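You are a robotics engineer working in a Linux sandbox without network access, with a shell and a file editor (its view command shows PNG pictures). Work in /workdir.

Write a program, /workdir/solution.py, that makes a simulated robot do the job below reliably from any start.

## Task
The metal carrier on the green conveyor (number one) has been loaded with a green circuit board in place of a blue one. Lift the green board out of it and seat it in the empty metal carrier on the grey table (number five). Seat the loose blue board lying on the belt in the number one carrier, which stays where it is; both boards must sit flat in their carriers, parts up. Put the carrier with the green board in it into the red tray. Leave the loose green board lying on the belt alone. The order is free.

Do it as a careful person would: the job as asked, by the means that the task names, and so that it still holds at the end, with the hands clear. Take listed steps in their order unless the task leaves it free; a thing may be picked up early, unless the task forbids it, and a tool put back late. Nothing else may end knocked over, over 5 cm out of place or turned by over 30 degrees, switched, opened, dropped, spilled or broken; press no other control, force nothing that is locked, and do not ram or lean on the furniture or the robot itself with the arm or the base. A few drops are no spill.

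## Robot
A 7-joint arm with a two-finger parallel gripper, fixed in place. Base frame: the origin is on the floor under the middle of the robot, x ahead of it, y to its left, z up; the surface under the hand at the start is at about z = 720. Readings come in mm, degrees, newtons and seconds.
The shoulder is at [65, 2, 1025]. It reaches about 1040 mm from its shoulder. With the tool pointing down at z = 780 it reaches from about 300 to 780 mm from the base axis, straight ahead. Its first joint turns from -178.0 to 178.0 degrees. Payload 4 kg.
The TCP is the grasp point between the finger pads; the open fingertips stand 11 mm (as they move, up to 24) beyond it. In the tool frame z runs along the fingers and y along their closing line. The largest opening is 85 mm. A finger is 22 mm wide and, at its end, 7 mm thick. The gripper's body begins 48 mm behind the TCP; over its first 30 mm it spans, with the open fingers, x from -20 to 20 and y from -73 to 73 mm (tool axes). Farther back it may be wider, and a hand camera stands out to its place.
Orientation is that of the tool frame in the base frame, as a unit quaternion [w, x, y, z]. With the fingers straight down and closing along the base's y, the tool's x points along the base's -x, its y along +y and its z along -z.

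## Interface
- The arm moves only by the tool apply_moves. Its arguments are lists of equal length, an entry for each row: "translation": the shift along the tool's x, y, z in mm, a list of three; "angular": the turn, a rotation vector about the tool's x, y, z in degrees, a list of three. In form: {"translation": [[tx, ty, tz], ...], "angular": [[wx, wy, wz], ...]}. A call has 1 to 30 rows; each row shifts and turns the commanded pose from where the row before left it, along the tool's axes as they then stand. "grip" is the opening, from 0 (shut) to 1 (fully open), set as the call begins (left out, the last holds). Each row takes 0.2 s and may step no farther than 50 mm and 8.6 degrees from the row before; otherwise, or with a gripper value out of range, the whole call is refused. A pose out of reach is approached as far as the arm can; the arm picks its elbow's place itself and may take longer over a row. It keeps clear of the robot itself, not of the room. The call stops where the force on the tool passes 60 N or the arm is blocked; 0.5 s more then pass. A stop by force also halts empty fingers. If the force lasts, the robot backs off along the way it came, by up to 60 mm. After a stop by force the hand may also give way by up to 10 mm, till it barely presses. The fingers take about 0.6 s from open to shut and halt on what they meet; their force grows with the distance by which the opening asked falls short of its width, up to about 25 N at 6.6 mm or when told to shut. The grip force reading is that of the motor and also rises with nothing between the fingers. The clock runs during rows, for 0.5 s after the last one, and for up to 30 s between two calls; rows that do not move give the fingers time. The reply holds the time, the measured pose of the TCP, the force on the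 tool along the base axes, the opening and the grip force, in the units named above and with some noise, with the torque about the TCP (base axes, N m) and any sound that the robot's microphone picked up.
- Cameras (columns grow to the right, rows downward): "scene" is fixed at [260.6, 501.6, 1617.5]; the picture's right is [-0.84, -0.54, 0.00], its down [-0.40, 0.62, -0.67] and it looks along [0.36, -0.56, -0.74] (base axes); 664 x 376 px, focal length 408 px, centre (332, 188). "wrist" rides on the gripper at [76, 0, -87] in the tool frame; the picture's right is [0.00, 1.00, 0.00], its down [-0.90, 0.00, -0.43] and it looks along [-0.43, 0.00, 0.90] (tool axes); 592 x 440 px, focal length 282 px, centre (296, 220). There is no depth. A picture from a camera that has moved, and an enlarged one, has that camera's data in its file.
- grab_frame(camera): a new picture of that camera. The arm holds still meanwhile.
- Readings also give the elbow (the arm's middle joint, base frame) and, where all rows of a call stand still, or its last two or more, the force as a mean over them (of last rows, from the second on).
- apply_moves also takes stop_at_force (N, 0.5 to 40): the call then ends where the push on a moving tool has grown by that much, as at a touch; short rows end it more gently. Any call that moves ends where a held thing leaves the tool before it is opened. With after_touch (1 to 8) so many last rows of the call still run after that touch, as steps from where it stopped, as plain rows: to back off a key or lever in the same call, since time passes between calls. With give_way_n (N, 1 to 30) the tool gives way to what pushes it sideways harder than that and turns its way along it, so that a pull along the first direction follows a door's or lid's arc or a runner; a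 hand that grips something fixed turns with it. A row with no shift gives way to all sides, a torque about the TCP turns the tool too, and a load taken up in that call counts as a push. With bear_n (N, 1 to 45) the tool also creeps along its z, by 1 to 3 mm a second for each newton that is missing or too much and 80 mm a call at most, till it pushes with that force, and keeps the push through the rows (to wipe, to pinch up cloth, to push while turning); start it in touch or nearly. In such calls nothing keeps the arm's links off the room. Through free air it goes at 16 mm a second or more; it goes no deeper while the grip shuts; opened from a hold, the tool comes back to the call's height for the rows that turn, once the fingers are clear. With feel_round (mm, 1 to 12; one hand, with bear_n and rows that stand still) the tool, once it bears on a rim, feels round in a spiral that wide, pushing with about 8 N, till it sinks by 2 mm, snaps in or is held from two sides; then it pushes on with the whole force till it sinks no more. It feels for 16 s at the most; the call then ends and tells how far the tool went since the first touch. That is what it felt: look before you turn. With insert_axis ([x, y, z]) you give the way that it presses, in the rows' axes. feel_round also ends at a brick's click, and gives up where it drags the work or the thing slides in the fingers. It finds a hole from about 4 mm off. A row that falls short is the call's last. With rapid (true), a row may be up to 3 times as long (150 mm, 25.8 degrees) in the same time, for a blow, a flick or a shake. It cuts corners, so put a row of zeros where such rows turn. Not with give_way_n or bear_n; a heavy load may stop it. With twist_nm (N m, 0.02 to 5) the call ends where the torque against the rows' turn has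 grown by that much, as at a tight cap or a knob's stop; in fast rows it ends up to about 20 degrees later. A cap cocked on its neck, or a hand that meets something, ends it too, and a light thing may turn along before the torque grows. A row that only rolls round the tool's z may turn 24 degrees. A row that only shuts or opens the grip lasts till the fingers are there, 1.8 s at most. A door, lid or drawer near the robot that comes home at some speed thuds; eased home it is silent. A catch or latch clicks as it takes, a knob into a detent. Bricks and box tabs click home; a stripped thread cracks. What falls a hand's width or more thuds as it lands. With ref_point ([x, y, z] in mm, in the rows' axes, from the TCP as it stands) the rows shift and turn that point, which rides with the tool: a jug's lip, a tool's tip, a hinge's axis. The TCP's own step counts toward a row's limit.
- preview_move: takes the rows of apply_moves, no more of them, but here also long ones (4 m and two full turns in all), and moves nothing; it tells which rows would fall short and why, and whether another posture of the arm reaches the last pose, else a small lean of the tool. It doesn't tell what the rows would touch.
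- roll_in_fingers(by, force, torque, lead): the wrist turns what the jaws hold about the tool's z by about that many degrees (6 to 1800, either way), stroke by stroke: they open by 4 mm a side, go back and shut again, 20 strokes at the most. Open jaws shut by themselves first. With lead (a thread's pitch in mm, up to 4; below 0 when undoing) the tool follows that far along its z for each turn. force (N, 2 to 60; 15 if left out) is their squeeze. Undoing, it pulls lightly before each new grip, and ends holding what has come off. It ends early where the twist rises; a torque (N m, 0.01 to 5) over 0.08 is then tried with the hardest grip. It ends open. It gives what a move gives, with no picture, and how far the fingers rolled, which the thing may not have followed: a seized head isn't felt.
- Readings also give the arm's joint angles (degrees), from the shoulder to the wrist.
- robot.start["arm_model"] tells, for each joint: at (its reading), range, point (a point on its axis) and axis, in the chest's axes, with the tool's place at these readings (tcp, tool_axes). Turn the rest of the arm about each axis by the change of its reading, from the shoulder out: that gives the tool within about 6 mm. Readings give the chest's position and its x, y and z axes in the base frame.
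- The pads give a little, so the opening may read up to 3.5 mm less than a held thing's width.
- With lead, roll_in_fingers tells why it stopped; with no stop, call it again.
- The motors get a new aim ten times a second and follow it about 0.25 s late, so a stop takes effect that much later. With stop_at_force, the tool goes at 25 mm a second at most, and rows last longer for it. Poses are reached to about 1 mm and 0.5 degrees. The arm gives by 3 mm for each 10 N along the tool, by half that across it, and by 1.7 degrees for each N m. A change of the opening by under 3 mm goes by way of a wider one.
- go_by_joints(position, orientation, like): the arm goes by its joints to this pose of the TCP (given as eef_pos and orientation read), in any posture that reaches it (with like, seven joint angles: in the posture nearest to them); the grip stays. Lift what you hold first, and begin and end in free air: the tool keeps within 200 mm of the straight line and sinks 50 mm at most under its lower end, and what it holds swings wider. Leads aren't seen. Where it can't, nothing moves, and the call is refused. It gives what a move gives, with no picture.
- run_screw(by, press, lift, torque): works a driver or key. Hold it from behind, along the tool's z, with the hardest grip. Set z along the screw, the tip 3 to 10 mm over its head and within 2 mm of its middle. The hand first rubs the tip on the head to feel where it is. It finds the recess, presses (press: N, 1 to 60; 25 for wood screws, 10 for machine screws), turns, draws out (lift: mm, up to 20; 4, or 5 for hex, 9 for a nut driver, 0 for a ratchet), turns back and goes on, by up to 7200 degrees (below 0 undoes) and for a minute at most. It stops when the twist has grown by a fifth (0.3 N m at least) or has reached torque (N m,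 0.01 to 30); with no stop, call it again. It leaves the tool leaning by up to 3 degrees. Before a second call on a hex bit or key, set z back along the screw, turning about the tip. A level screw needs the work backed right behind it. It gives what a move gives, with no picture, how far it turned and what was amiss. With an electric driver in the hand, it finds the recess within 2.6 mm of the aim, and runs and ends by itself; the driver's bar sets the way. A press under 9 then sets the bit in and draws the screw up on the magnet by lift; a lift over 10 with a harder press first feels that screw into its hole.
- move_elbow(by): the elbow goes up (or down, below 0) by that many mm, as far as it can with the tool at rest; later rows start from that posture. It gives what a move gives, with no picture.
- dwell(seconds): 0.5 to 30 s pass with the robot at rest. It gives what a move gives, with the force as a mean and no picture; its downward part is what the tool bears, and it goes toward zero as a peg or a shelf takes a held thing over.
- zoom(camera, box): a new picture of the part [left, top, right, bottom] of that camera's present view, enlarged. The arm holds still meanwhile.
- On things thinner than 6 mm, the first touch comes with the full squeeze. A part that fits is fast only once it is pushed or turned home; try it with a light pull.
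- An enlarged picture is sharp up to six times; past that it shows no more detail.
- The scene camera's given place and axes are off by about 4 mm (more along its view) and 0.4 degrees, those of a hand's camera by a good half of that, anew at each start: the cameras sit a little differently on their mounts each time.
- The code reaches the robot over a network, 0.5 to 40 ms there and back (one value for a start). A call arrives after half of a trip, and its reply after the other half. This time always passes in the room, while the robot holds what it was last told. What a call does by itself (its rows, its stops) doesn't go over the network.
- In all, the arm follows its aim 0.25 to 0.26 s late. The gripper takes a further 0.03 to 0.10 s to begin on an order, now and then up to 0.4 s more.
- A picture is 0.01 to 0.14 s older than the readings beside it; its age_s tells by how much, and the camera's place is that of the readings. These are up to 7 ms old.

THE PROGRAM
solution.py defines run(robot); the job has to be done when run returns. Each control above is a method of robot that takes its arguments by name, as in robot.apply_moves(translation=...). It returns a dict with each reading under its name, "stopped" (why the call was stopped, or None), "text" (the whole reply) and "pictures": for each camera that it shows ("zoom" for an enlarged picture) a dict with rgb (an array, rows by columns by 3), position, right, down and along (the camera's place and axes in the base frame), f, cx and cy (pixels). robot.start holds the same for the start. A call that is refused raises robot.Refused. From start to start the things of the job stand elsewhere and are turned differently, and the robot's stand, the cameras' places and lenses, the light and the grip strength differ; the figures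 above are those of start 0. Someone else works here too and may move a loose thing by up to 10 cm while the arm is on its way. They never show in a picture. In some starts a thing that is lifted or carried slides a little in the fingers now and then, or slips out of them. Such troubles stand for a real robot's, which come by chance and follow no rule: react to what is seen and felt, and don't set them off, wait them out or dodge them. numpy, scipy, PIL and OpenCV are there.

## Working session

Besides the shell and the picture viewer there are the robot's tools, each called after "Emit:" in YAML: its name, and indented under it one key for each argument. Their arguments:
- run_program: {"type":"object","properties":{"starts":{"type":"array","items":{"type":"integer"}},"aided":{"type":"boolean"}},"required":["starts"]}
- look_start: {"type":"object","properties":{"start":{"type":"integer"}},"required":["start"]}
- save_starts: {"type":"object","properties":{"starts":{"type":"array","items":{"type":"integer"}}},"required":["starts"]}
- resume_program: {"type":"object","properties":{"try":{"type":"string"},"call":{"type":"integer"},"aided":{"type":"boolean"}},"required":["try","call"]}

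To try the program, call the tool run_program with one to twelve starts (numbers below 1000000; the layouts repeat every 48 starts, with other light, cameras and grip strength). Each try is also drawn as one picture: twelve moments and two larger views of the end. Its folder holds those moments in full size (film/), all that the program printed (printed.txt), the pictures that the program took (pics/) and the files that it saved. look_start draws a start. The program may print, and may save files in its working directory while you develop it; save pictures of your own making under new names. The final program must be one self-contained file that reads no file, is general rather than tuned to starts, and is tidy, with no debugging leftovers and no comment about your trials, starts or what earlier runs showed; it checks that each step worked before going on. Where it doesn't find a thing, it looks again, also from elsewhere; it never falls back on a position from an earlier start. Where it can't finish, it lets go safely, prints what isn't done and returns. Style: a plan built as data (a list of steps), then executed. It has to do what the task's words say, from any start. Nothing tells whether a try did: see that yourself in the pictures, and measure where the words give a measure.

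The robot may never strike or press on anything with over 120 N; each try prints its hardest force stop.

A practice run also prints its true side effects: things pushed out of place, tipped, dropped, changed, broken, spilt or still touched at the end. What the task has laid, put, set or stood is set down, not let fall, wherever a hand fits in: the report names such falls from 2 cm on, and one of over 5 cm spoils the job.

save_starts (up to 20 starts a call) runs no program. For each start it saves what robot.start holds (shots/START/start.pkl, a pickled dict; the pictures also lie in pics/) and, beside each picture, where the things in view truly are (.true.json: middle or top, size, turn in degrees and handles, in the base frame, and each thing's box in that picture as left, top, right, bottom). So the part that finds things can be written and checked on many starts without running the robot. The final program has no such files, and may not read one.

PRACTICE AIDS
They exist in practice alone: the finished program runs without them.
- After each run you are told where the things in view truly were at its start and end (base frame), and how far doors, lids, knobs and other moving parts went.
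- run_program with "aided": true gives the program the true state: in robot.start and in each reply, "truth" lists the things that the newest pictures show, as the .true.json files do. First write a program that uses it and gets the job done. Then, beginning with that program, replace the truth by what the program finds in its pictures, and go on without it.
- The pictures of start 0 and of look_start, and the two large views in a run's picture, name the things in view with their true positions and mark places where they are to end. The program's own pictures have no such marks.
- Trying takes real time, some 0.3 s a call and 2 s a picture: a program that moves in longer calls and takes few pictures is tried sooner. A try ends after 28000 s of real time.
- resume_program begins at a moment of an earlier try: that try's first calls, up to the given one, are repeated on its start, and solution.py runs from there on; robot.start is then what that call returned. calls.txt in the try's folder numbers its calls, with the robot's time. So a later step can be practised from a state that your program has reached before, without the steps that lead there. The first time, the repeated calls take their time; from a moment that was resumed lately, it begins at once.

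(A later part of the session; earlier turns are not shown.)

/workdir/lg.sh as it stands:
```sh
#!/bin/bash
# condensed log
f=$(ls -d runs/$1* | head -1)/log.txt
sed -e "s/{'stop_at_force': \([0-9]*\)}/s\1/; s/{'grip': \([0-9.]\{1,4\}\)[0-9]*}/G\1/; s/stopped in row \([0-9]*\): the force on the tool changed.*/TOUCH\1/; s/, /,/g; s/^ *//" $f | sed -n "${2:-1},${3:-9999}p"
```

Emit:
run_program:
  starts: [123,124,125,126,127,128,129,130,131,132,133,134]

```text
start 123: the program ran to its end; ended at 356 s after 162 calls; force stops 0; side effects: none; picture: runs/035_start123/film.png
truly, at the start (base frame, mm): circuit board middle [853.0, -296.0, 878.0], turned -90.0 degrees; seat of the number five carrier top [457.0, -15.0, 743.0], turned -49.0 degrees; circuit board middle [892.0, 84.0, 857.0], turned 56.0 degrees; seat of the number one carrier top [853.0, -296.0, 873.0], turned -90.0 degrees; number five board carrier middle [457.0, -15.0, 733.0], turned -49.0 degrees; reject tray top [505.0, -234.0, 723.0], turned -111.0 degrees; station selector middle [500.0, 255.0, 784.0], turned to 60.0 degrees (shut 0.0, open 120.0); speed dial middle [500.0, 325.0, 784.0], turned to 60.0 degrees (shut 0.0, open 120.0); green start button middle [500.0, 190.0, 779.0], slid to -0.0 (shut 0.0, open 5.0); direction switch middle [500.0, 395.0, 784.0], turned to 90.0 degrees (shut 0.0, open 90.0); black stop button middle [500.0, 130.0, 779.0], slid to -0.0 (shut 0.0, open 5.0); red emergency stop middle [595.0, 135.0, 799.0], slid to 0.0 (shut 0.0, open 8.0); main switch middle [500.0, 465.0, 784.0], turned to 90.0 degrees (shut 0.0, open 90.0); left cylinder cable middle [682.0, 109.0, 851.0]; left amplifier lead middle [686.0, 243.0, 814.0]; left switch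 lead middle [674.0, 67.0, 853.0]
truly, at the end (base frame, mm): circuit board middle [505.0, -234.0, 752.0], turned 149.0 degrees; seat of the number five carrier top [505.0, -234.0, 747.0], turned 149.0 degrees; circuit board middle [853.0, -297.0, 878.0], turned 90.0 degrees; seat of the number one carrier top [853.0, -296.0, 873.0], turned -90.0 degrees; number five board carrier middle [505.0, -234.0, 737.0], turned 149.0 degrees; number one board carrier middle [853.0, -296.0, 863.0], turned -90.0 degrees; right near clamp jaw middle [739.0, -415.0, 870.0], slid to 0.3 (shut 0.0, open 60.0); right cylinder cable middle [682.0, -391.0, 851.0]; right amplifier lead middle [686.0, -257.0, 814.0]; right switch lead middle [674.0, -433.0, 853.0]; left far clamp jaw middle [938.0, -72.0, 870.0], slid to 0.0 (shut 0.0, open 55.0); right far clamp jaw middle [938.0, -572.0, 870.0], slid to 0.0 (shut 0.0, open 55.0); circuit board middle [832.0, -623.0, 857.0], turned -82.0 degrees; left near clamp jaw middle [739.0, 85.0, 870.0], slid to 0.3 (shut 0.0, open 60.0); left switch lead middle [674.0, 67.0, 853.0]; reject tray middle [505.0, -234.0, 737.0], turned -111.0 degrees
truly, parts that move: station selector turns from 0 (shut) to 120 (open) degrees: 60 at the start, 60 to 60 on the way, 60 at the end; speed dial turns from 0 (shut) to 120 (open) degrees: 60 at the start, 60 to 60 on the way, 60 at the end; green start button slides from 0 (shut) to 5 (open) mm: -0 at the start, -0 to -0 on the way, -0 at the end; direction switch turns from 0 (shut) to 90 (open) degrees: 90 at the start, 90 to 90 on the way, 90 at the end; black stop button slides from 0 (shut) to 5 (open) mm: -0 at the start, -0 to -0 on the way, -0 at the end; red emergency stop slides from 0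 (shut) to 8 (open) mm: 0 at the start, 0 to 0 on the way, 0 at the end; main switch turns from 0 (shut) to 90 (open) degrees: 90 at the start, 90 to 90 on the way, 90 at the end; left near clamp jaw slides from 0 (shut) to 60 (open) mm: 0.3 at the start, 0.3 to 0.3 on the way, 0.3 at the end
  did not work: the blue board does not lie flat in carrier one
  did not work: the blue board slipped out of the fingers

start 124: the program ran to its end; ended at 232 s after 118 calls; force stops 0; side effects: none; picture: runs/035_start124/film.png
truly, at the start (base frame, mm): circuit board middle [853.0, -65.0, 878.0], turned -90.0 degrees; seat of the number five carrier top [485.0, 318.0, 743.0], turned 120.0 degrees; circuit board middle [849.0, 74.0, 857.0], turned 12.0 degrees; seat of the number one carrier top [853.0, -65.0, 873.0], turned -90.0 degrees; number five board carrier middle [485.0, 318.0, 733.0], turned 120.0 degrees; reject tray top [472.0, -219.0, 723.0], turned 176.0 degrees; right cylinder cable middle [682.0, -91.0, 851.0]; right switch lead middle [674.0, -133.0, 853.0]
truly, at the end (base frame, mm): circuit board middle [482.0, -220.0, 752.0], turned -94.0 degrees; seat of the number five carrier top [481.0, -221.0, 747.0], turned 86.0 degrees; circuit board middle [853.0, -65.0, 878.0], turned 90.0 degrees; seat of the number one carrier top [853.0, -65.0, 873.0], turned -90.0 degrees; number five board carrier middle [481.0, -221.0, 737.0], turned 86.0 degrees; reject tray top [472.0, -219.0, 723.0], turned 176.0 degrees; number one board carrier middle [853.0, -65.0, 863.0], turned -90.0 degrees; right near clamp jaw middle [739.0, -115.0, 870.0], slid to 0.3 (shut 0.0, open 60.0); right cylinder cable middle [682.0, -91.0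, 851.0]; right switch lead middle [674.0, -133.0, 853.0]; right amplifier lead middle [686.0, 43.0, 814.0]; right far clamp jaw middle [938.0, -272.0, 870.0], slid to 0.0 (shut 0.0, open 55.0); left far clamp jaw middle [939.0, 228.0, 870.0], slid to 0.0 (shut 0.0, open 55.0); circuit board middle [832.0, -392.0, 857.0], turned -82.0 degrees
truly, parts that move: right near clamp jaw slides from 0 (shut) to 60 (open) mm: 0.3 at the start, 0.3 to 0.3 on the way, 0.3 at the end; left far clamp jaw slides from 0 (shut) to 55 (open) mm: 0 at the start, 0 to 0 on the way, 0 at the end; left near clamp jaw slides from 0 (shut) to 60 (open) mm: 0.3 at the start, 0.3 to 0.3 on the way, 0.3 at the end; right far clamp jaw slides from 0 (shut) to 55 (open) mm: 0 at the start, 0 to 0 on the way, 0 at the end; black stop button slides from 0 (shut) to 5 (open) mm: -0 at the start, -0 to -0 on the way, -0 at the end; red emergency stop slides from 0 (shut) to 8 (open) mm: 0 at the start, 0 to 0 on the way, 0 at the end; green start button slides from 0 (shut) to 5 (open) mm: -0 at the start, -0 to -0 on the way, -0 at the end; station selector turns from 0 (shut) to 120 (open) degrees: 60 at the start, 60 to 60 on the way, 60 at the end
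  did not work: the blue board slipped out of the fingers

start 125: the program ran to its end; ended at 228 s after 116 calls; force stops 0; side effects: none; picture: runs/035_start125/film.png
truly, at the start (base frame, mm): circuit board middle [853.0, -3.0, 878.0], turned -90.0 degrees; seat of the number five carrier top [505.0, 174.0, 743.0], turned -60.0 degrees; circuit board middle [800.0, 276.0, 857.0], turned 155.0 degrees; seat of the number one carrier top [853.0, -3.0, 873.0], turned -90.0 degrees; number five board carrier middle [505.0, 174.0, 733.0], turned -60.0 degrees; reject tray top [517.0, -16.0, 723.0], turned 78.0 degrees
truly, at the end (base frame, mm): circuit board middle [518.0, -15.0, 752.0], turned -22.0 degrees; seat of the number five carrier top [517.0, -15.0, 747.0], turned -22.0 degrees; circuit board middle [853.0, -4.0, 878.0], turned 90.0 degrees; seat of the number one carrier top [853.0, -4.0, 873.0], turned -90.0 degrees; number five board carrier middle [517.0, -15.0, 737.0], turned -22.0 degrees; reject tray top [517.0, -16.0, 723.0], turned 78.0 degrees; number one board carrier middle [853.0, -4.0, 863.0], turned -90.0 degrees; right near clamp jaw middle [739.0, -115.0, 870.0], slid to 0.3 (shut 0.0, open 60.0); right cylinder cable middle [682.0, -91.0, 851.0]; right amplifier lead middle [686.0, 43.0, 814.0]; right switch lead middle [674.0, -133.0, 853.0]; left far clamp jaw middle [939.0, 228.0, 870.0], slid to 0.0 (shut 0.0, open 55.0); right far clamp jaw middle [938.0, -272.0, 870.0], slid to 0.0 (shut 0.0, open 55.0); circuit board middle [832.0, -330.0, 857.0], turned -82.0 degrees; left fibre loop middle [689.0, 311.0, 830.0]; reject tray middle [517.0, -16.0, 737.0], turned 78.0 degrees
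truly, parts that move: black stop button slides from 0 (shut) to 5 (open) mm: -0 at the start, -0 to -0 on the way, -0 at the end; left far clamp jaw slides from 0 (shut) to 55 (open) mm: 0 at the start, 0 to 0 on the way, 0 at the end; right far clamp jaw slides from 0 (shut) to 55 (open) mm: 0 at the start, 0 to 0 on the way, 0 at the end; right near clamp jaw slides from 0 (shut) to 60 (open) mm: 0.3 at the start, 0.3 to 0.3 on the way, 0.3 at the end; red emergency stop slides from 0 (shut) to 8 (open) mm: 0 at the start, 0 to 0 on the way, 0 at the end; left near clamp jaw slides from 0 (shut) to 60 (open) mm: 0.3 at the start, 0.3 to 0.3 on the way, 0.3 at the end

start 126: the program ran to its end; ended at 178 s after 94 calls; force stops 0; side effects: none; picture: runs/035_start126/film.png
truly, at the start (base frame, mm): circuit board middle [853.0, -73.0, 878.0], turned -90.0 degrees; seat of the number five carrier top [512.0, 159.0, 743.0], turned 20.0 degrees; circuit board middle [828.0, 34.0, 857.0], turned 74.0 degrees; seat of the number one carrier top [853.0, -73.0, 873.0], turned -90.0 degrees; number five board carrier middle [512.0, 159.0, 733.0], turned 20.0 degrees; reject tray top [455.0, -82.0, 723.0], turned 151.0 degrees; black stop button middle [500.0, 430.0, 779.0], slid to -0.0 (shut 0.0, open 5.0); left switch lead middle [674.0, 367.0, 853.0]; green start button middle [500.0, 490.0, 779.0], slid to -0.0 (shut 0.0, open 5.0); red emergency stop middle [595.0, 435.0, 799.0], slid to 0.0 (shut 0.0, open 8.0)
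truly, at the end (base frame, mm): circuit board middle [463.0, -87.0, 752.0], turned -118.0 degrees; seat of the number five carrier top [462.0, -86.0, 747.0], turned 62.0 degrees; circuit board middle [853.0, -73.0, 878.0], turned 90.0 degrees; seat of the number one carrier top [853.0, -74.0, 873.0], turned -90.0 degrees; number five board carrier middle [462.0, -86.0, 737.0], turned 62.0 degrees; reject tray top [455.0, -82.0, 723.0], turned 151.0 degrees; number one board carrier middle [853.0, -74.0, 863.0], turned -90.0 degrees; right near clamp jaw middle [739.0, -115.0, 870.0], slid to 0.3 (shut 0.0, open 60.0); right cylinder cable middle [682.0, -91.0, 851.0]; right switch lead middle [674.0, -133.0, 853.0]; right amplifier lead middle [686.0, 43.0, 814.0]; right far clamp jaw middle [938.0, -272.0, 870.0], slid to 0.0 (shut 0.0, open 55.0); left far clamp jaw middle [939.0, 228.0, 870.0], slid to 0.0 (shut 0.0, open 55.0); circuit board middle [832.0, -400.0, 857.0], turned -82.0 degrees
truly, parts that move: black stop button slides from 0 (shut) to 5 (open) mm: -0 at the start, -0 to -0 on the way, -0 at the end; green start button slides from 0 (shut) to 5 (open) mm: -0 at the start, -0 to -0 on the way, -0 at the end; red emergency stop slides from 0 (shut) to 8 (open) mm: 0 at the start, 0 to 0 on the way, 0 at the end; right near clamp jaw slides from 0 (shut) to 60 (open) mm: 0.3 at the start, 0.3 to 0.3 on the way, 0.3 at the end; left far clamp jaw slides from 0 (shut) to 55 (open) mm: 0 at the start, 0 to 0 on the way, 0 at the end; left near clamp jaw slides from 0 (shut) to 60 (open) mm: 0.3 at the start, 0.3 to 0.3 on the way, 0.3 at the end; right far clamp jaw slides from 0 (shut) to 55 (open) mm: 0 at the start, 0 to 0 on the way, 0 at the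 end; station selector turns from 0 (shut) to 120 (open) degrees: 60 at the start, 60 to 60 on the way, 60 at the end

start 127: the program ran to its end; ended at 296 s after 156 calls; force stops 0; side effects: none; picture: runs/035_start127/film.png
truly, at the start (base frame, mm): circuit board middle [853.0, -175.0, 878.0], turned -90.0 degrees; seat of the number five carrier top [482.0, 13.0, 744.0], turned 144.0 degrees; circuit board middle [878.0, 68.0, 857.0], turned 76.0 degrees; seat of the number one carrier top [853.0, -175.0, 873.0], turned -90.0 degrees; number five board carrier middle [482.0, 13.0, 734.0], turned 144.0 degrees; reject tray top [497.0, -319.0, 723.0], turned -66.0 degrees; left second amplifier lead middle [691.0, -67.0, 846.0]
truly, at the end (base frame, mm): circuit board middle [498.0, -318.0, 752.0], turned -166.0 degrees; seat of the number five carrier top [498.0, -319.0, 747.0], turned 14.0 degrees; circuit board middle [855.0, -176.0, 878.0], turned 90.0 degrees; seat of the number one carrier top [855.0, -177.0, 873.0], turned -90.0 degrees; number five board carrier middle [498.0, -319.0, 737.0], turned 14.0 degrees; reject tray top [497.0, -319.0, 723.0], turned -66.0 degrees; number one board carrier middle [855.0, -177.0, 863.0], turned -90.0 degrees; left far clamp jaw middle [938.0, -72.0, 870.0], slid to 0.0 (shut 0.0, open 55.0); left second amplifier lead middle [691.0, -67.0, 846.0]; right amplifier lead middle [686.0, -257.0, 814.0]; right near clamp jaw middle [739.0, -415.0, 870.0], slid to 0.3 (shut 0.0, open 60.0); left near clamp jaw middle [739.0, 85.0, 870.0], slid to 0.3 (shut 0.0, open 60.0); right cylinder cable middle [682.0, -391.0, 851.0]; left switch lead middle [674.0, 67.0, 853.0]; right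 switch lead middle [674.0, -433.0, 853.0]; left cylinder cable middle [682.0, 109.0, 851.0]
truly, parts that move: black stop button slides from 0 (shut) to 5 (open) mm: -0 at the start, -0 to -0 on the way, -0 at the end; red emergency stop slides from 0 (shut) to 8 (open) mm: 0 at the start, 0 to 0 on the way, 0 at the end; left near clamp jaw slides from 0 (shut) to 60 (open) mm: 0.3 at the start, 0.3 to 0.3 on the way, 0.3 at the end; green start button slides from 0 (shut) to 5 (open) mm: -0 at the start, -0 to -0 on the way, -0 at the end; station selector turns from 0 (shut) to 120 (open) degrees: 60 at the start, 60 to 60 on the way, 60 at the end; left far clamp jaw slides from 0 (shut) to 55 (open) mm: 0 at the start, 0 to 0 on the way, 0 at the end; right far clamp jaw slides from 0 (shut) to 55 (open) mm: 0 at the start, 0 to 0 on the way, 0 at the end; right near clamp jaw slides from 0 (shut) to 60 (open) mm: 0.3 at the start, 0.3 to 0.3 on the way, 0.3 at the end
  did not work: the blue board slipped out of the fingers
  did not work: the blue board slipped out of the fingers
  did not work: stopped in row 3: the held thing left the tool; the commanded pose is now the measured one

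start 128: the program ran to its end; ended at 234 s after 111 calls; force stops 0; side effects: none; picture: runs/035_start128/film.png
truly, at the start (base frame, mm): circuit board middle [853.0, -207.0, 878.0], turned -90.0 degrees; seat of the number five carrier top [473.0, -3.0, 743.0], turned -22.0 degrees; circuit board middle [879.0, 107.0, 857.0], turned -127.0 degrees; seat of the number one carrier top [853.0, -207.0, 873.0], turned -90.0 degrees; number five board carrier middle [473.0, -3.0, 733.0], turned -22.0 degrees; reject tray top [453.0, -467.0, 723.0], turned -179.0 degrees
truly, at the end (base frame, mm): circuit board middle [454.0, -468.0, 752.0], turned -99.0 degrees; seat of the number five carrier top [454.0, -468.0, 747.0], turned -99.0 degrees; circuit board middle [853.0, -206.0, 878.0], turned -90.0 degrees; seat of the number one carrier top [853.0, -207.0, 873.0], turned -90.0 degrees; number five board carrier middle [454.0, -468.0, 737.0], turned -99.0 degrees; reject tray top [453.0, -467.0, 723.0], turned -179.0 degrees; number one board carrier middle [853.0, -207.0, 863.0], turned -90.0 degrees; left far clamp jaw middle [938.0, -72.0, 870.0], slid to 0.0 (shut 0.0, open 55.0); right amplifier lead middle [686.0, -257.0, 814.0]; left second amplifier lead middle [691.0, -67.0, 846.0]; right near clamp jaw middle [739.0, -415.0, 870.0], slid to 0.3 (shut 0.0, open 60.0); right cylinder cable middle [682.0, -391.0, 851.0]; right switch lead middle [674.0, -433.0, 853.0]; left near clamp jaw middle [739.0, 85.0, 870.0], slid to 0.3 (shut 0.0, open 60.0); circuit board middle [832.0, -534.0, 857.0], turned -82.0 degrees; left cylinder cable middle [682.0, 109.0, 851.0]
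truly, parts that move: black stop button slides from 0 (shut) to 5 (open) mm: -0 at the start, -0 to -0 on the way, -0 at the end; green start button slides from 0 (shut) to 5 (open) mm: -0 at the start, -0 to -0 on the way, -0 at the end; red emergency stop slides from 0 (shut) to 8 (open) mm: 0 at the start, 0 to 0 on the way, 0 at the end; left near clamp jaw slides from 0 (shut) to 60 (open) mm: 0.3 at the start, 0.3 to 0.3 on the way, 0.3 at the end; station selector turns from 0 (shut) to 120 (open) degrees: 60 at the start, 60 to 60 on the way, 60 at the end; right near clamp jaw slides from 0 (shut) to 60 (open) mm: 0.3 at the start, 0.3 to 0.3 on the way, 0.3 at the end; left far clamp jaw slides from 0 (shut) to 55 (open) mm: 0 at the start, 0 to 0 on the way, 0 at the end; right far clamp jaw slides from 0 (shut) to 55 (open) mm: 0 at the start, 0 to 0 on the way, 0 at the end

start 129: the program ran to its end; ended at 305 s after 114 calls; force stops 0; side effects: none; picture: runs/035_start129/film.png
truly, at the start (base frame, mm): circuit board middle [853.0, -265.0, 878.0], turned -90.0 degrees; seat of the number five carrier top [467.0, 115.0, 743.0], turned -86.0 degrees; circuit board middle [884.0, 119.0, 857.0], turned 90.0 degrees; seat of the number one carrier top [853.0, -265.0, 873.0], turned -90.0 degrees; number five board carrier middle [467.0, 115.0, 733.0], turned -86.0 degrees; reject tray top [504.0, -167.0, 723.0], turned -76.0 degrees; left second amplifier lead middle [691.0, 33.0, 846.0]; right amplifier lead middle [686.0, -157.0, 814.0]; reject tray middle [504.0, -167.0, 737.0], turned -76.0 degrees; right cylinder cable middle [682.0, -291.0, 851.0]; right switch lead middle [674.0, -333.0, 853.0]; right near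 clamp jaw middle [739.0, -315.0, 870.0], slid to 0.3 (shut 0.0, open 60.0); left switch lead middle [674.0, 167.0, 853.0]; left cylinder cable middle [682.0, 209.0, 851.0]
truly, at the end (base frame, mm): circuit board middle [503.0, -167.0, 752.0], turned -177.0 degrees; seat of the number five carrier top [504.0, -167.0, 747.0], turned -177.0 degrees; circuit board middle [853.0, -265.0, 878.0], turned 90.0 degrees; seat of the number one carrier top [853.0, -265.0, 873.0], turned -90.0 degrees; number five board carrier middle [504.0, -167.0, 737.0], turned -177.0 degrees; reject tray top [504.0, -167.0, 723.0], turned -76.0 degrees; number one board carrier middle [853.0, -265.0, 863.0], turned -90.0 degrees; right near clamp jaw middle [739.0, -315.0, 870.0], slid to 0.3 (shut 0.0, open 60.0); right cylinder cable middle [682.0, -291.0, 851.0]; right switch lead middle [674.0, -333.0, 853.0]; right amplifier lead middle [686.0, -157.0, 814.0]; right fibre loop middle [690.0, -390.0, 829.0]; right far clamp jaw middle [938.0, -472.0, 870.0], slid to 0.0 (shut 0.0, open 55.0); right second amplifier lead middle [692.0, -484.0, 822.0]; left far clamp jaw middle [938.0, 28.0, 870.0], slid to 0.0 (shut 0.0, open 55.0); circuit board middle [832.0, -592.0, 857.0], turned -82.0 degrees
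truly, parts that move: right near clamp jaw slides from 0 (shut) to 60 (open) mm: 0.3 at the start, 0.3 to 0.3 on the way, 0.3 at the end; black stop button slides from 0 (shut) to 5 (open) mm: -0 at the start, -0 to -0 on the way, -0 at the end; red emergency stop slides from 0 (shut) to 8 (open) mm: 0 at the start, 0 to 0 on the way, 0 at the end; left near clamp jaw slides from 0 (shut) to 60 (open) mm: 0.3 at the start, 0.3 to 0.3 on the way, 0.3 at the end; green start button slides from 0 (shut) to 5 (open) mm: -0 at the start, -0 to -0 on the way, -0 at the end; left far clamp jaw slides from 0 (shut) to 55 (open) mm: 0 at the start, 0 to 0 on the way, 0 at the end; right far clamp jaw slides from 0 (shut) to 55 (open) mm: 0 at the start, 0 to 0 on the way, 0 at the end; station selector turns from 0 (shut) to 120 (open) degrees: 60 at the start, 60 to 60 on the way, 60 at the end

start 130: the program ran to its end; ended at 352 s after 157 calls; force stops 0; side effects: none; picture: runs/035_start130/film.png
truly, at the start (base frame, mm): circuit board middle [903.0, 80.0, 878.0], turned -90.0 degrees; seat of the number five carrier top [583.0, 325.0, 743.0], turned -34.0 degrees; circuit board middle [849.0, 267.0, 857.0], turned -162.0 degrees; seat of the number one carrier top [903.0, 80.0, 873.0], turned -90.0 degrees; number five board carrier middle [583.0, 325.0, 733.0], turned -34.0 degrees; reject tray top [496.0, 36.0, 723.0], turned 77.0 degrees; black stop button middle [550.0, 480.0, 779.0], slid to -0.0 (shut 0.0, open 5.0); left switch lead middle [724.0, 417.0, 853.0]; green start button middle [550.0, 540.0, 779.0], slid to -0.0 (shut 0.0, open 5.0); red emergency stop middle [645.0, 485.0, 799.0], slid to 0.0 (shut 0.0, open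 8.0); left second amplifier lead middle [741.0, 283.0, 846.0]; left cylinder cable middle [732.0, 459.0, 851.0]; left fibre loop middle [739.0, 361.0, 830.0]
truly, at the end (base frame, mm): circuit board middle [497.0, 36.0, 752.0], turned -23.0 degrees; seat of the number five carrier top [496.0, 36.0, 747.0], turned -23.0 degrees; circuit board middle [902.0, 80.0, 878.0], turned 90.0 degrees; seat of the number one carrier top [903.0, 80.0, 873.0], turned -90.0 degrees; number five board carrier middle [496.0, 36.0, 737.0], turned -23.0 degrees; reject tray top [496.0, 36.0, 723.0], turned 77.0 degrees; number one board carrier middle [903.0, 80.0, 863.0], turned -90.0 degrees; right near clamp jaw middle [789.0, -65.0, 870.0], slid to 0.3 (shut 0.0, open 60.0); right amplifier lead middle [736.0, 93.0, 814.0]; right cylinder cable middle [732.0, -41.0, 851.0]; right switch lead middle [724.0, -83.0, 853.0]; left far clamp jaw middle [989.0, 278.0, 870.0], slid to 0.0 (shut 0.0, open 55.0); right far clamp jaw middle [988.0, -222.0, 870.0], slid to 0.0 (shut 0.0, open 55.0); circuit board middle [882.0, -247.0, 857.0], turned -82.0 degrees; left near clamp jaw middle [789.0, 435.0, 870.0], slid to 0.3 (shut 0.0, open 60.0); left switch lead middle [724.0, 417.0, 853.0]
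truly, parts that move: black stop button slides from 0 (shut) to 5 (open) mm: -0 at the start, -0 to -0 on the way, -0 at the end; green start button slides from 0 (shut) to 5 (open) mm: -0 at the start, -0 to -0 on the way, -0 at the end; red emergency stop slides from 0 (shut) to 8 (open) mm: 0 at the start, 0 to 0 on the way, 0 at the end; station selector turns from 0 (shut) to 120 (open) degrees: 60 at the start, 60 to 60 on the way, 60 at the end; speed dial turns from 0 (shut) to 120 (open) degrees: 60 at the start, 60 to 60 on the way, 60 at the end; direction switch turns from 0 (shut) to 90 (open) degrees: 90 at the start, 90 to 90 on the way, 90 at the end; right near clamp jaw slides from 0 (shut) to 60 (open) mm: 0.3 at the start, 0.3 to 0.3 on the way, 0.3 at the end; right far clamp jaw slides from 0 (shut) to 55 (open) mm: 0 at the start, 0 to 0 on the way, 0 at the end
  did not work: the blue board slipped out of the fingers

start 131: the program ran to its end; ended at 285 s after 121 calls; force stops 0; side effects: none; picture: runs/035_start131/film.png
truly, at the start (base frame, mm): circuit board middle [853.0, -87.0, 878.0], turned -90.0 degrees; seat of the number five carrier top [524.0, -74.0, 743.0], turned -38.0 degrees; circuit board middle [816.0, 185.0, 857.0], turned 7.0 degrees; seat of the number one carrier top [853.0, -87.0, 873.0], turned -90.0 degrees; number five board carrier middle [524.0, -74.0, 733.0], turned -38.0 degrees; reject tray top [491.0, -333.0, 723.0], turned -74.0 degrees
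truly, at the end (base frame, mm): circuit board middle [491.0, -332.0, 752.0], turned -174.0 degrees; seat of the number five carrier top [492.0, -333.0, 747.0], turned -175.0 degrees; circuit board middle [853.0, -87.0, 878.0], turned 90.0 degrees; seat of the number one carrier top [853.0, -86.0, 873.0], turned -90.0 degrees; number five board carrier middle [492.0, -333.0, 737.0], turned -175.0 degrees; reject tray top [491.0, -333.0, 723.0], turned -74.0 degrees; number one board carrier middle [853.0, -86.0, 863.0], turned -90.0 degrees; left far clamp jaw middle [938.0, 28.0, 870.0], slid to 0.0 (shut 0.0, open 55.0); left second amplifier lead middle [691.0, 33.0, 846.0]; right amplifier lead middle [686.0, -157.0, 814.0]; right near clamp jaw middle [739.0, -315.0, 870.0], slid to 0.3 (shut 0.0, open 60.0); right cylinder cable middle [682.0, -291.0, 851.0]; left near clamp jaw middle [739.0, 185.0, 870.0], slid to 0.3 (shut 0.0, open 60.0); right switch lead middle [674.0, -333.0, 853.0]; left cylinder cable middle [682.0, 209.0, 851.0]; circuit board middle [832.0, -414.0, 857.0], turned -82.0 degrees
truly, parts that move: black stop button slides from 0 (shut) to 5 (open) mm: -0 at the start, -0 to -0 on the way, -0 at the end; green start button slides from 0 (shut) to 5 (open) mm: -0 at the start, -0 to -0 on the way, -0 at the end; station selector turns from 0 (shut) to 120 (open) degrees: 60 at the start, 60 to 60 on the way, 60 at the end; red emergency stop slides from 0 (shut) to 8 (open) mm: 0 at the start, 0 to 0 on the way, 0 at the end; left near clamp jaw slides from 0 (shut) to 60 (open) mm: 0.3 at the start, 0.3 to 0.3 on the way, 0.3 at the end; right near clamp jaw slides from 0 (shut) to 60 (open) mm: 0.3 at the start, 0.3 to 0.3 on the way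, 0.3 at the end; left far clamp jaw slides from 0 (shut) to 55 (open) mm: 0 at the start, 0 to 0 on the way, 0 at the end; right far clamp jaw slides from 0 (shut) to 55 (open) mm: 0 at the start, 0 to 0 on the way, 0 at the end

start 132: the program ran to its end; ended at 259 s after 130 calls; force stops 0; side effects: none; picture: runs/035_start132/film.png
truly, at the start (base frame, mm): circuit board middle [853.0, -35.0, 878.0], turned -90.0 degrees; seat of the number five carrier top [498.0, 62.0, 743.0], turned 40.0 degrees; circuit board middle [863.0, 245.0, 857.0], turned -152.0 degrees; seat of the number one carrier top [853.0, -35.0, 873.0], turned -90.0 degrees; number five board carrier middle [498.0, 62.0, 733.0], turned 40.0 degrees; reject tray top [511.0, -195.0, 723.0], turned -180.0 degrees
truly, at the end (base frame, mm): circuit board middle [511.0, -196.0, 752.0], turned -79.0 degrees; seat of the number five carrier top [511.0, -196.0, 747.0], turned 101.0 degrees; circuit board middle [852.0, -35.0, 878.0], turned -90.0 degrees; seat of the number one carrier top [853.0, -35.0, 873.0], turned -90.0 degrees; number five board carrier middle [511.0, -196.0, 737.0], turned 101.0 degrees; reject tray top [511.0, -195.0, 723.0], turned -180.0 degrees; number one board carrier middle [853.0, -35.0, 863.0], turned -90.0 degrees; right near clamp jaw middle [739.0, -165.0, 870.0], slid to 0.3 (shut 0.0, open 60.0); right cylinder cable middle [682.0, -141.0, 851.0]; right amplifier lead middle [686.0, -7.0, 814.0]; right switch lead middle [674.0, -183.0, 853.0]; left far clamp jaw middle [939.0, 178.0, 870.0], slid to 0.0 (shut 0.0, open 55.0); right far clamp jaw middle [938.0, -322.0, 870.0], slid to 0.0 (shut 0.0, open 55.0); circuit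 board middle [832.0, -362.0, 857.0], turned -82.0 degrees; left near clamp jaw middle [739.0, 335.0, 870.0], slid to 0.3 (shut 0.0, open 60.0)
truly, parts that move: right near clamp jaw slides from 0 (shut) to 60 (open) mm: 0.3 at the start, 0.3 to 0.3 on the way, 0.3 at the end; left far clamp jaw slides from 0 (shut) to 55 (open) mm: 0 at the start, 0 to 0 on the way, 0 at the end; right far clamp jaw slides from 0 (shut) to 55 (open) mm: 0 at the start, 0 to 0 on the way, 0 at the end; left near clamp jaw slides from 0 (shut) to 60 (open) mm: 0.3 at the start, 0.3 to 0.3 on the way, 0.3 at the end; black stop button slides from 0 (shut) to 5 (open) mm: -0 at the start, -0 to -0 on the way, -0 at the end; red emergency stop slides from 0 (shut) to 8 (open) mm: 0 at the start, 0 to 0 on the way, 0 at the end; green start button slides from 0 (shut) to 5 (open) mm: -0 at the start, -0 to -0 on the way, -0 at the end; station selector turns from 0 (shut) to 120 (open) degrees: 60 at the start, 60 to 60 on the way, 60 at the end

start 133: the program ran to its end; ended at 210 s after 99 calls; force stops 0; side effects: none; picture: runs/035_start133/film.png
truly, at the start (base frame, mm): circuit board middle [853.0, -171.0, 878.0], turned -90.0 degrees; seat of the number five carrier top [516.0, -186.0, 743.0], turned -145.0 degrees; circuit board middle [890.0, 80.0, 857.0], turned 51.0 degrees; seat of the number one carrier top [853.0, -171.0, 873.0], turned -90.0 degrees; number five board carrier middle [516.0, -186.0, 733.0], turned -145.0 degrees; reject tray top [471.0, -459.0, 723.0], turned -59.0 degrees
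truly, at the end (base frame, mm): circuit board middle [472.0, -459.0, 752.0], turned -139.0 degrees; seat of the number five carrier top [471.0, -459.0, 747.0], turned -139.0 degrees; circuit board middle [853.0, -171.0, 878.0], turned 90.0 degrees; seat of the number one carrier top [853.0, -171.0, 873.0], turned -90.0 degrees; number five board carrier middle [471.0, -459.0, 737.0], turned -139.0 degrees; reject tray top [471.0, -459.0, 723.0], turned -59.0 degrees; number one board carrier middle [853.0, -171.0, 863.0], turned -90.0 degrees; left far clamp jaw middle [938.0, -72.0, 870.0], slid to 0.0 (shut 0.0, open 55.0); left second amplifier lead middle [691.0, -67.0, 846.0]; right amplifier lead middle [686.0, -257.0, 814.0]; left near clamp jaw middle [739.0, 85.0, 870.0], slid to 0.3 (shut 0.0, open 60.0); right near clamp jaw middle [739.0, -415.0, 870.0], slid to 0.3 (shut 0.0, open 60.0); right cylinder cable middle [682.0, -391.0, 851.0]; left switch lead middle [674.0, 67.0, 853.0]; left cylinder cable middle [682.0, 109.0, 851.0]; circuit board middle [832.0, -498.0, 857.0], turned -82.0 degrees
truly, parts that move: black stop button slides from 0 (shut) to 5 (open) mm: -0 at the start, -0 to -0 on the way, -0 at the end; red emergency stop slides from 0 (shut) to 8 (open) mm: 0 at the start, 0 to 0 on the way, 0 at the end; left near clamp jaw slides from 0 (shut) to 60 (open) mm: 0.3 at the start, 0.3 to 0.3 on the way, 0.3 at the end; green start button slides from 0 (shut) to 5 (open) mm: -0 at the start, -0 to -0 on the way, -0 at the end; station selector turns from 0 (shut) to 120 (open) degrees: 60 at the start, 60 to 60 on the way, 60 at the end; right near clamp jaw slides from 0 (shut) to 60 (open) mm: 0.3 at the start, 0.3 to 0.3 on the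 way, 0.3 at the end; left far clamp jaw slides from 0 (shut) to 55 (open) mm: 0 at the start, 0 to 0 on the way, 0 at the end; right far clamp jaw slides from 0 (shut) to 55 (open) mm: 0 at the start, 0 to 0 on the way, 0 at the end

start 134: the program ran to its end; ended at 286 s after 137 calls; force stops 0; side effects: none; picture: runs/035_start134/film.png
truly, at the start (base frame, mm): circuit board middle [853.0, -84.0, 878.0], turned -90.0 degrees; seat of the number five carrier top [456.0, 42.0, 743.0], turned 73.0 degrees; circuit board middle [860.0, 109.0, 857.0], turned -143.0 degrees; seat of the number one carrier top [853.0, -84.0, 873.0], turned -90.0 degrees; number five board carrier middle [456.0, 42.0, 733.0], turned 73.0 degrees; reject tray top [445.0, -150.0, 723.0], turned -88.0 degrees; left second amplifier lead middle [691.0, 33.0, 846.0]; right amplifier lead middle [686.0, -157.0, 814.0]; reject tray middle [445.0, -150.0, 737.0], turned -88.0 degrees; right cylinder cable middle [682.0, -291.0, 851.0]; left switch lead middle [674.0, 167.0, 853.0]; right switch lead middle [674.0, -333.0, 853.0]; right near clamp jaw middle [739.0, -315.0, 870.0], slid to 0.3 (shut 0.0, open 60.0); left cylinder cable middle [682.0, 209.0, 851.0]
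truly, at the end (base frame, mm): circuit board middle [445.0, -150.0, 752.0], turned 172.0 degrees; seat of the number five carrier top [444.0, -150.0, 747.0], turned -8.0 degrees; circuit board middle [852.0, -84.0, 878.0], turned -89.0 degrees; seat of the number one carrier top [852.0, -85.0, 873.0], turned -89.0 degrees; number five board carrier middle [444.0, -150.0, 737.0], turned -8.0 degrees; reject tray top [445.0, -150.0, 723.0], turned -88.0 degrees; number one board carrier middle [852.0, -85.0, 863.0], turned -89.0 degrees; left far clamp jaw middle [938.0, 28.0, 870.0], slid to 0.0 (shut 0.0, open 55.0); left second amplifier lead middle [691.0, 33.0, 846.0]; right amplifier lead middle [686.0, -157.0, 814.0]; right near clamp jaw middle [739.0, -315.0, 870.0], slid to 0.3 (shut 0.0, open 60.0); right cylinder cable middle [682.0, -291.0, 851.0]; left near clamp jaw middle [739.0, 185.0, 870.0], slid to 0.3 (shut 0.0, open 60.0); right switch lead middle [674.0, -333.0, 853.0]; circuit board middle [832.0, -411.0, 857.0], turned -82.0 degrees; left cylinder cable middle [682.0, 209.0, 851.0]
truly, parts that move: right near clamp jaw slides from 0 (shut) to 60 (open) mm: 0.3 at the start, 0.3 to 0.3 on the way, 0.3 at the end; black stop button slides from 0 (shut) to 5 (open) mm: -0 at the start, -0 to -0 on the way, -0 at the end; red emergency stop slides from 0 (shut) to 8 (open) mm: 0 at the start, 0 to 0 on the way, 0 at the end; left near clamp jaw slides from 0 (shut) to 60 (open) mm: 0.3 at the start, 0.3 to 0.3 on the way, 0.3 at the end; green start button slides from 0 (shut) to 5 (open) mm: -0 at the start, -0 to -0 on the way, -0 at the end; left far clamp jaw slides from 0 (shut) to 55 (open) mm: 0 at the start, 0 to 0 on the way, 0 at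 the end; right far clamp jaw slides from 0 (shut) to 55 (open) mm: 0 at the start, 0 to 0 on the way, 0 at the end; station selector turns from 0 (shut) to 120 (open) degrees: 60 at the start, 60 to 60 on the way, 60 at the end
```

```bash
cd /workdir; ./lg.sh 035_start127 | sed -n '/blue board ready\|seat the blue/,$p' | cut -c1-170 | head -130
```

```text
seat the blue board in carrier one
PICK blue w54 m0.95 at (878.9 69.8 851.0 y76.0 t0.0) tips 3.1 tool (875.4 71.2 877.4 y166.0 t30.0)
#64 t149 n3 G1.0 [491.3,-288.7,837.1] F[0.2,0.1,-0.2] g85.0 q[22,58,74,110,-63,41,2]  
#65 t155 n29  [843.6,79.4,939.0] F[0.4,-0.3,-0.1] g85.0 q[31,63,67,51,-55,61,0]  
L21 board q0.85 (877.9 69.1 851.2 y75.9 t0.2) from (878.9 69.8 851.0 y76.0 t0.0) s3.2
#67 t157 n3 G0.8 [843.5,79.5,939.3] F[0.0,0.5,-0.2] g68.0 q[31,63,67,51,-55,61,0]  
#68 t158 n3  [875.5,70.4,914.0] F[-0.2,0.1,0.8] g68.0 q[26,68,67,41,-57,63,-4]  
#69 t160 n7 s5 [874.7,70.3,892.1] F[1.1,0.5,-0.6] g68.0 q[27,69,66,44,-57,60,-2]  
#70 t162 n5 s5 [873.9,70.0,877.7] F[0.5,0.7,-0.1] g68.0 q[28,70,65,46,-58,57,-1]  
#71 t163 n3 G0.0 [874.4,69.9,878.4] F[-0.4,0.2,-0.3] g53.4 q[27,70,65,46,-58,57,-1]  
#72 t165 n7  [874.0,70.3,888.1] F[0.0,0.0,-1.3] g53.4 q[27,69,65,45,-57,58,-2]  
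#73 t168 n9  [815.8,-45.4,968.1] F[0.2,-0.5,0.5] g0.0 q[19,53,58,62,-60,58,35] stopped in row 9: the held thing left the tool; the commande 
#74 t170 n8  [816.5,-44.9,998.5] F[0.3,-0.6,-0.3] g0.0 q[18,52,58,59,-58,62,32]  
#75 t172 n3 G1.0 [816.5,-44.8,998.3] F[0.7,-0.1,-0.5] g84.9 q[18,52,58,59,-58,62,32]  
did not work: the blue board slipped out of the fingers
find what has slipped
#76 t173 n4  [785.6,-42.2,942.7] F[-0.8,0.6,-0.2] g84.9 q[20,53,58,65,-58,60,36]  
L22 board q0.18 (825.6 -55.2 851.0 y85.3 t4.0) from (819.4 -45.2 851.0 y90.3 t0.0) s3.2
PRINT q0.82 (838.5 -7.5 850.9 y85.4 t0.2)
seat the blue board in carrier one
PICK blue w54 m1.00 at (838.5 -7.5 851.0 y85.3 t0.0) tips 3.1 tool (836.8 -6.9 877.4 y175.3 t25.0)
#78 t175 n3 G1.0 [785.6,-42.3,942.9] F[-0.3,0.4,-0.4] g84.9 q[20,53,58,65,-58,60,36]  
#79 t177 n4  [807.8,-4.8,939.1] F[-0.1,-0.6,-0.1] g84.9 q[23,57,60,59,-56,62,23]  
L23 board q0.85 (838.4 -6.9 851.2 y85.4 t0.1) from (838.5 -7.5 851.0 y85.3 t0.0) s3.2
#81 t178 n3 G0.8 [807.6,-4.7,939.3] F[-0.1,0.3,-0.8] g67.9 q[23,57,59,59,-56,62,23]  
#82 t179 n3  [837.2,-6.2,913.4] F[-0.5,0.2,0.2] g67.9 q[20,62,58,51,-56,63,19]  
#83 t181 n7 s5 [838.1,-5.6,891.6] F[-0.7,-1.1,0.5] g67.9 q[20,63,59,53,-59,61,21]  
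#84 t183 n5 s5 [838.1,-5.7,878.3] F[0.5,-0.2,0.7] g67.9 q[20,64,58,54,-59,59,22]  
#85 t184 n1 s5 [838.1,-5.8,878.4] F[0.1,-0.2,-0.9] g67.9 q[20,64,58,54,-59,59,22]  
#86 t184 n1 s5 [837.1,-6.2,877.9] F[0.0,0.2,-0.3] g67.9 q[20,64,58,54,-59,59,21]  
#87 t186 n3 G0.0 [836.7,-6.0,877.5] F[0.1,-0.4,-0.1] g53.5 q[20,64,58,54,-59,59,21]  
#88 t188 n7  [836.4,-5.9,887.3] F[-0.1,-0.4,-0.5] g53.5 q[20,63,58,54,-59,60,21]  
#89 t189 n6  [822.5,-44.9,967.7] F[1.0,0.3,-0.4] g53.5 q[16,57,59,51,-57,68,27]  
L24 carrier q0.83 (852.8 -174.0 850.2 y-90.0 t0.0) from (853.0 -174.2 850.0 y-89.9 t0.0) s2.9
#91 t191 n8  [848.5,-163.2,929.9] F[-0.3,-1.9,-0.8] g0.0 q[-1,64,53,36,-58,70,30] stopped in row 8: the held thing left the tool; the commande heard: thud
#92 t194 n8  [848.3,-162.8,959.7] F[-0.1,0.3,-0.3] g0.0 q[-2,63,53,31,-57,74,28]  
#93 t195 n3 G1.0 [848.4,-162.8,958.8] F[0.1,0.0,0.6] g84.7 q[-2,63,53,31,-57,74,28]  
did not work: the blue board slipped out of the fingers
find what has slipped
#94 t196 n3  [819.3,-161.5,940.5] F[-0.5,-0.4,0.0] g84.7 q[2,59,52,48,-57,66,37]  
L25 board q0.14 (854.5 -167.5 855.7 y89.6 t5.7) from (850.2 -163.9 851.0 y90.1 t0.0) s3.3
PRINT q0.00 
#96 t198 n5  [818.8,-161.2,1020.0] F[0.1,0.6,0.2] g84.7 q[-1,56,54,36,-55,77,29]  
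sweep 62 851.0 ['0.36(828.2 -60.4 851.0 y90.0 t0.0)','0.19(853.2 -231.6 851.0 y90.0 t0.0)','0.19(927.0 10.9 851.0 y0.0 t0.0)']
sweep 62 873.0 ['0.22(918.1 -0.4 873.0 y0.0 t0.0)','0.18(854.4 -120.4 873.0 y-90.0 t0.0)','0.17(865.6 -169.2 873.0 y90.0 t0.0)']
L26 board q0.81 (827.9 -60.0 851.3 y89.7 t0.1) from (828.2 -60.4 851.0 y90.0 t0.0) s3.3
#99 t211 n8  [795.9,-56.5,939.9] F[0.2,0.0,0.4] g84.7 q[19,54,56,62,-55,60,29]  
L27 board q0.83 (827.8 -59.7 851.3 y89.7 t0.1) from (827.9 -59.9 851.0 y89.6 t0.0) s3.1
seat the blue board in carrier one
PICK blue w54 m1.00 at (827.8 -59.7 851.0 y89.7 t0.0) tips 3.1 tool (826.1 -59.2 877.4 y179.7 t25.0)
#101 t213 n3 G1.0 [796.1,-56.6,940.0] F[0.7,-0.2,0.4] g84.7 q[19,54,56,62,-55,60,29]  
#102 t214 n2  [796.7,-58.0,940.8] F[0.2,-0.4,-0.3] g84.7 q[16,54,55,61,-55,61,33]  
L28 board q0.84 (828.0 -60.0 851.2 y89.6 t0.1) from (827.8 -59.7 851.0 y89.7 t0.0) s3.2
#104 t215 n3 G0.8 [796.7,-57.9,941.0] F[0.2,0.0,0.1] g67.8 q[17,54,55,61,-55,61,33]  
#105 t217 n3  [826.0,-58.3,912.8] F[-0.2,0.5,0.5] g67.8 q[14,59,53,54,-56,62,30]  
#106 t218 n7 s5 [826.9,-60.5,892.1] F[-0.8,-0.8,0.5] g67.8 q[14,61,53,55,-58,60,32]  
#107 t220 n5 s5 [826.8,-59.1,876.7] F[0.1,-0.2,-0.3] g67.8 q[14,61,52,57,-59,57,33]  
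#108 t221 n1 s5 [826.8,-60.8,878.0] F[-0.4,-0.4,0.0] g67.8 q[14,61,52,57,-59,57,33]  
#109 t221 n1 s5 [826.6,-59.4,877.5] F[0.4,0.8,-0.3] g67.8 q[14,61,52,57,-58,57,33]  
#110 t223 n3 G0.0 [826.8,-58.9,877.6] F[1.6,-0.6,-0.1] g53.5 q[14,61,52,57,-59,57,33]  
#111 t225 n7  [825.8,-59.9,887.4] F[-0.3,0.1,-0.4] g53.5 q[14,61,52,57,-58,58,33]  
#112 t226 n4  [819.8,-72.7,927.4] F[0.1,-0.5,-0.5] g53.5 q[13,58,54,55,-57,62,33]  
L29 carrier q0.81 (853.1 -174.4 850.2 y-89.9 t0.1) from (852.8 -174.1 850.0 y-90.0 t0.0) s2.9
#114 t228 n6  [852.3,-173.7,923.6] F[-0.7,0.6,-0.5] g53.5 q[-3,65,51,34,-57,70,31]  
L30 board q0.75 (853.7 -173.4 897.3 y90.4 t0.3) from (853.5 -174.9 897.0 y90.0 t0.1) s3.2
INHAND True [ 1.43 -0.13  0.33] [-0.09  0.23  0.4 ]
#116 t230 n6 s5 [851.3,-174.8,906.1] F[-0.4,-0.7,-0.9] g53.5 q[-2,66,52,36,-60,69,32]  
L31 board q0.77 (852.6 -174.4 879.7 y89.9 t0.2) from (852.7 -174.3 879.8 y89.9 t0.2) s3.5
INHAND True [-0.03  0.05 -0.17] [0.23 0.04 0.1 ]
L32 rim q0.93 (852.5 -174.9 850.0 y-89.8 t0.0) from (853.1 -174.5 850.0 y-90.0 t0.0) s2.8
#118 t231 n1 s5 [850.6,-174.4,904.5] F[0.8,0.2,-0.2] g53.5 q[-2,66,52,37,-60,68,33]  
#119 t232 n1 s5 [850.9,-174.5,905.0] F[-0.6,0.3,0.6] g53.5 q[-2,66,52,37,-60,68,33]  
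#120 t236 n17 s3 [851.9,-175.1,899.3] F[0.9,0.0,3.2] g53.5 q[-2,66,52,37,-60,68,33]  
#121 t237 n3 G0.66 [851.8,-175.6,897.4] F[-0.4,-1.1,1.5] g59.3 q[-2,66,52,37,-60,67,33]  
#122 t238 n3  [852.1,-174.3,900.0] F[-0.9,-0.8,-0.4] g59.3 q[-2,66,52,37,-60,68,33] stopped in row 3: the held thing left the tool; the commande 
did not work: stopped in row 3: the held thing left the tool; the commanded pose is now the measured one
ease the arm
#123 t241 n14  [820.4,-165.7,1069.1] F[-0.2,-0.1,-0.7] g57.1 q[-8,57,51,19,-54,86,22]  
#124 t245 n0  [465.7,-60.0,1069.7] F[0.0,0.5,-1.2] g57.1 q[34,13,55,92,-13,76,22]  
seat the blue board in carrier one
PICK blue w54 m0.85 at (853.2 -174.7 872.9 y90.4 t0.2) tips 3.2 tool (845.5 -174.3 898.9 y-179.6 t39.9)
#125 t247 n3 G1.0 [465.7,-60.5,1070.2] F[-0.2,0.2,-0.1] g85.1 q[34,13,55,92,-13,76,23]  
#126 t251 n18  [801.7,-173.4,952.1] F[0.0,-0.2,0.6] g85.1 q[-2,46,31,74,-60,38,58]  
L33 board q0.82 (854.9 -172.1 874.6 y89.6 t3.0) from (853.2 -174.7 872.9 y90.4 t0.2) s3.3
#128 t252 n3 G0.8 [801.6,-173.3,952.2] F[-0.2,-0.3,-0.7] g68.4 q[-2,46,31,74,-60,38,58]  
#129 t254 n4  [845.6,-174.4,936.9] F[0.2,0.1,-0.2] g68.4 q[-4,52,31,63,-60,42,52]  
#130 t256 n7 s5 [847.1,-173.3,914.0] F[0.4,-0.4,0.1] g68.4 q[-4,54,31,64,-63,40,54]  
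#131 t257 n5 s5 [847.3,-173.3,901.0] F[0.1,0.5,0.1] g68.4 q[-4,55,30,64,-64,40,56]  
#132 t259 n3 G0.0 [847.2,-173.4,901.1] F[-0.5,0.1,0.8] g53.6 q[-4,55,30,64,-64,40,55]  
#133 t260 n7  [848.0,-173.2,910.8] F[0.8,-0.8,-0.2] g53.6 q[-4,54,30,64,-63,40,54]  
#134 t263 n8  [809.0,-73.1,918.8] F[0.3,-0.4,-0.8] g53.6 q[9,46,31,80,-62,30,53]  
L34 carrier q0.83 (855.3 -175.9 850.5 y-89.6 t0.1) from (852.5 -174.9 850.0 y-89.8 t0.0) s2.9
#136 t265 n6  [847.0,-175.4,924.2] F[-0.1,-0.5,0.4] g53.6 q[-3,53,32,64,-61,40,54]  
L35 board q0.80 (854.9 -174.9 898.0 y90.4 t0.2) from (854.9 -175.3 897.8 y90.4 t0.3) s3.1
INHAND True [ 0.43 -0.06  0.21] [ 0.08 -0.02  0.02]
#138 t267 n7 s5 [848.3,-176.7,905.3] F[-0.2,-0.2,-0.5] g53.6 q[-3,55,31,65,-62,38,56]  
L36 board q0.84 (856.4 -176.3 878.9 y90.4 t0.2) from (856.2 -176.2 879.1 y90.4 t0.2) s3.4
INHAND True [-0.08 -0.16 -0.14] [-0.05  0.04  0.03]
L37 rim q0.98 (855.2 -175.8 850.0 y-89.7 t0.0) from (855.5 -176.2 850.0 y-89.6 t0.0) s2.8
#140 t268 n1 s5 [847.2,-176.9,904.0] F[0.3,0.7,0.4] g53.6 q[-3,55,30,65,-63,38,57]  
#141 t271 n16 s3 [848.1,-176.2,899.4] F[0.4,0.4,0.9] g53.6 q[-3,55,31,65,-62,38,56] TOUCH15
#142 t272 n3 G0.66 [846.8,-175.6,899.6] F[0.5,-0.9,-0.1] g57.0 q[-3,55,30,65,-62,38,56]  
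#143 t274 n3  [846.6,-176.5,902.5] F[-0.3,-0.3,0.1] g57.0 q[-3,55,31,65,-62,38,56]  
#144 t275 n3 G0.79 [846.6,-176.3,902.5] F[0.0,0.2,0.1] g68.2 q[-3,55,31,65,-62,38,56]  
#145 t277 n10  [846.7,-176.3,939.4] F[0.1,-0.8,-0.1] g68.2 q[-2,53,33,62,-59,42,52]  
#146 t279 n4  [823.8,-175.1,962.2] F[-0.4,-1.5,-0.4] g68.2 q[-4,56,38,42,-44,66,32]  
L38 board q0.89 (855.4 -175.3 872.9 y90.5 t0.1) from (856.0 -175.9 873.0 y90.4 t0.2) s3.2
L39 rim q1.00 (855.3 -175.4 850.0 y90.4 t0.0) from (855.4 -175.3 850.0 y90.5 t0.0) s2.9
inspect the work
#148 t280 n3 G1.0 [823.9,-174.7,962.3] F[-0.3,0.1,-0.3] g85.3 q[-4,56,38,42,-44,66,32]  
#149 t282 n0 {'by': -16.35640365891595} [823.8,-174.5,962.2] F[-0.1,-0.3,-0.2] g85.3 q[-1,58,49,43,-54,69,35]  
#150 t286 n20  [473.0,-297.9,868.2] F[-0.7,0.8,0.7] g85.3 q[0,34,51,118,-70,28,64]  
L40 tray q0.97 (497.0 -318.2 719.9 y-66.4 t0.0) from (497.3 -317.9 720.0 y-66.4 t0.0) s1.6
#152 t288 n3  [474.3,-300.0,837.2] F[-0.1,0.4,-0.9] g85.3 q[-5,37,44,119,-80,26,74]  
L41 board q0.79 (498.1 -317.8 746.9 y-166.1 t0.1) from (498.1 -317.8 747.0 y-166.1 t0.0) s2.8
L42 rim q0.98 (498.1 -318.1 724.0 y-166.0 t0.0) from (498.1 -317.8 724.0 y-166.1 t0.0) s2.5
#154 t293 n22  [826.3,-167.3,964.4] F[-0.3,0.5,0.7] g85.3 q[3,58,52,44,-50,67,19]  
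L43 board q0.82 (855.0 -175.8 872.7 y90.5 t0.1) from (855.4 -175.3 873.0 y90.5 t0.0) s3.0
L44 rim q0.99 (855.0 -175.8 850.0 y90.4 t0.0) from (855.0 -175.8 850.0 y90.5 t0.0) s2.7
#156 t296 n10  [825.1,-168.5,1023.8] F[-0.4,0.6,-0.4] g85.3 q[0,57,54,33,-50,76,14]  
cpu 68
```

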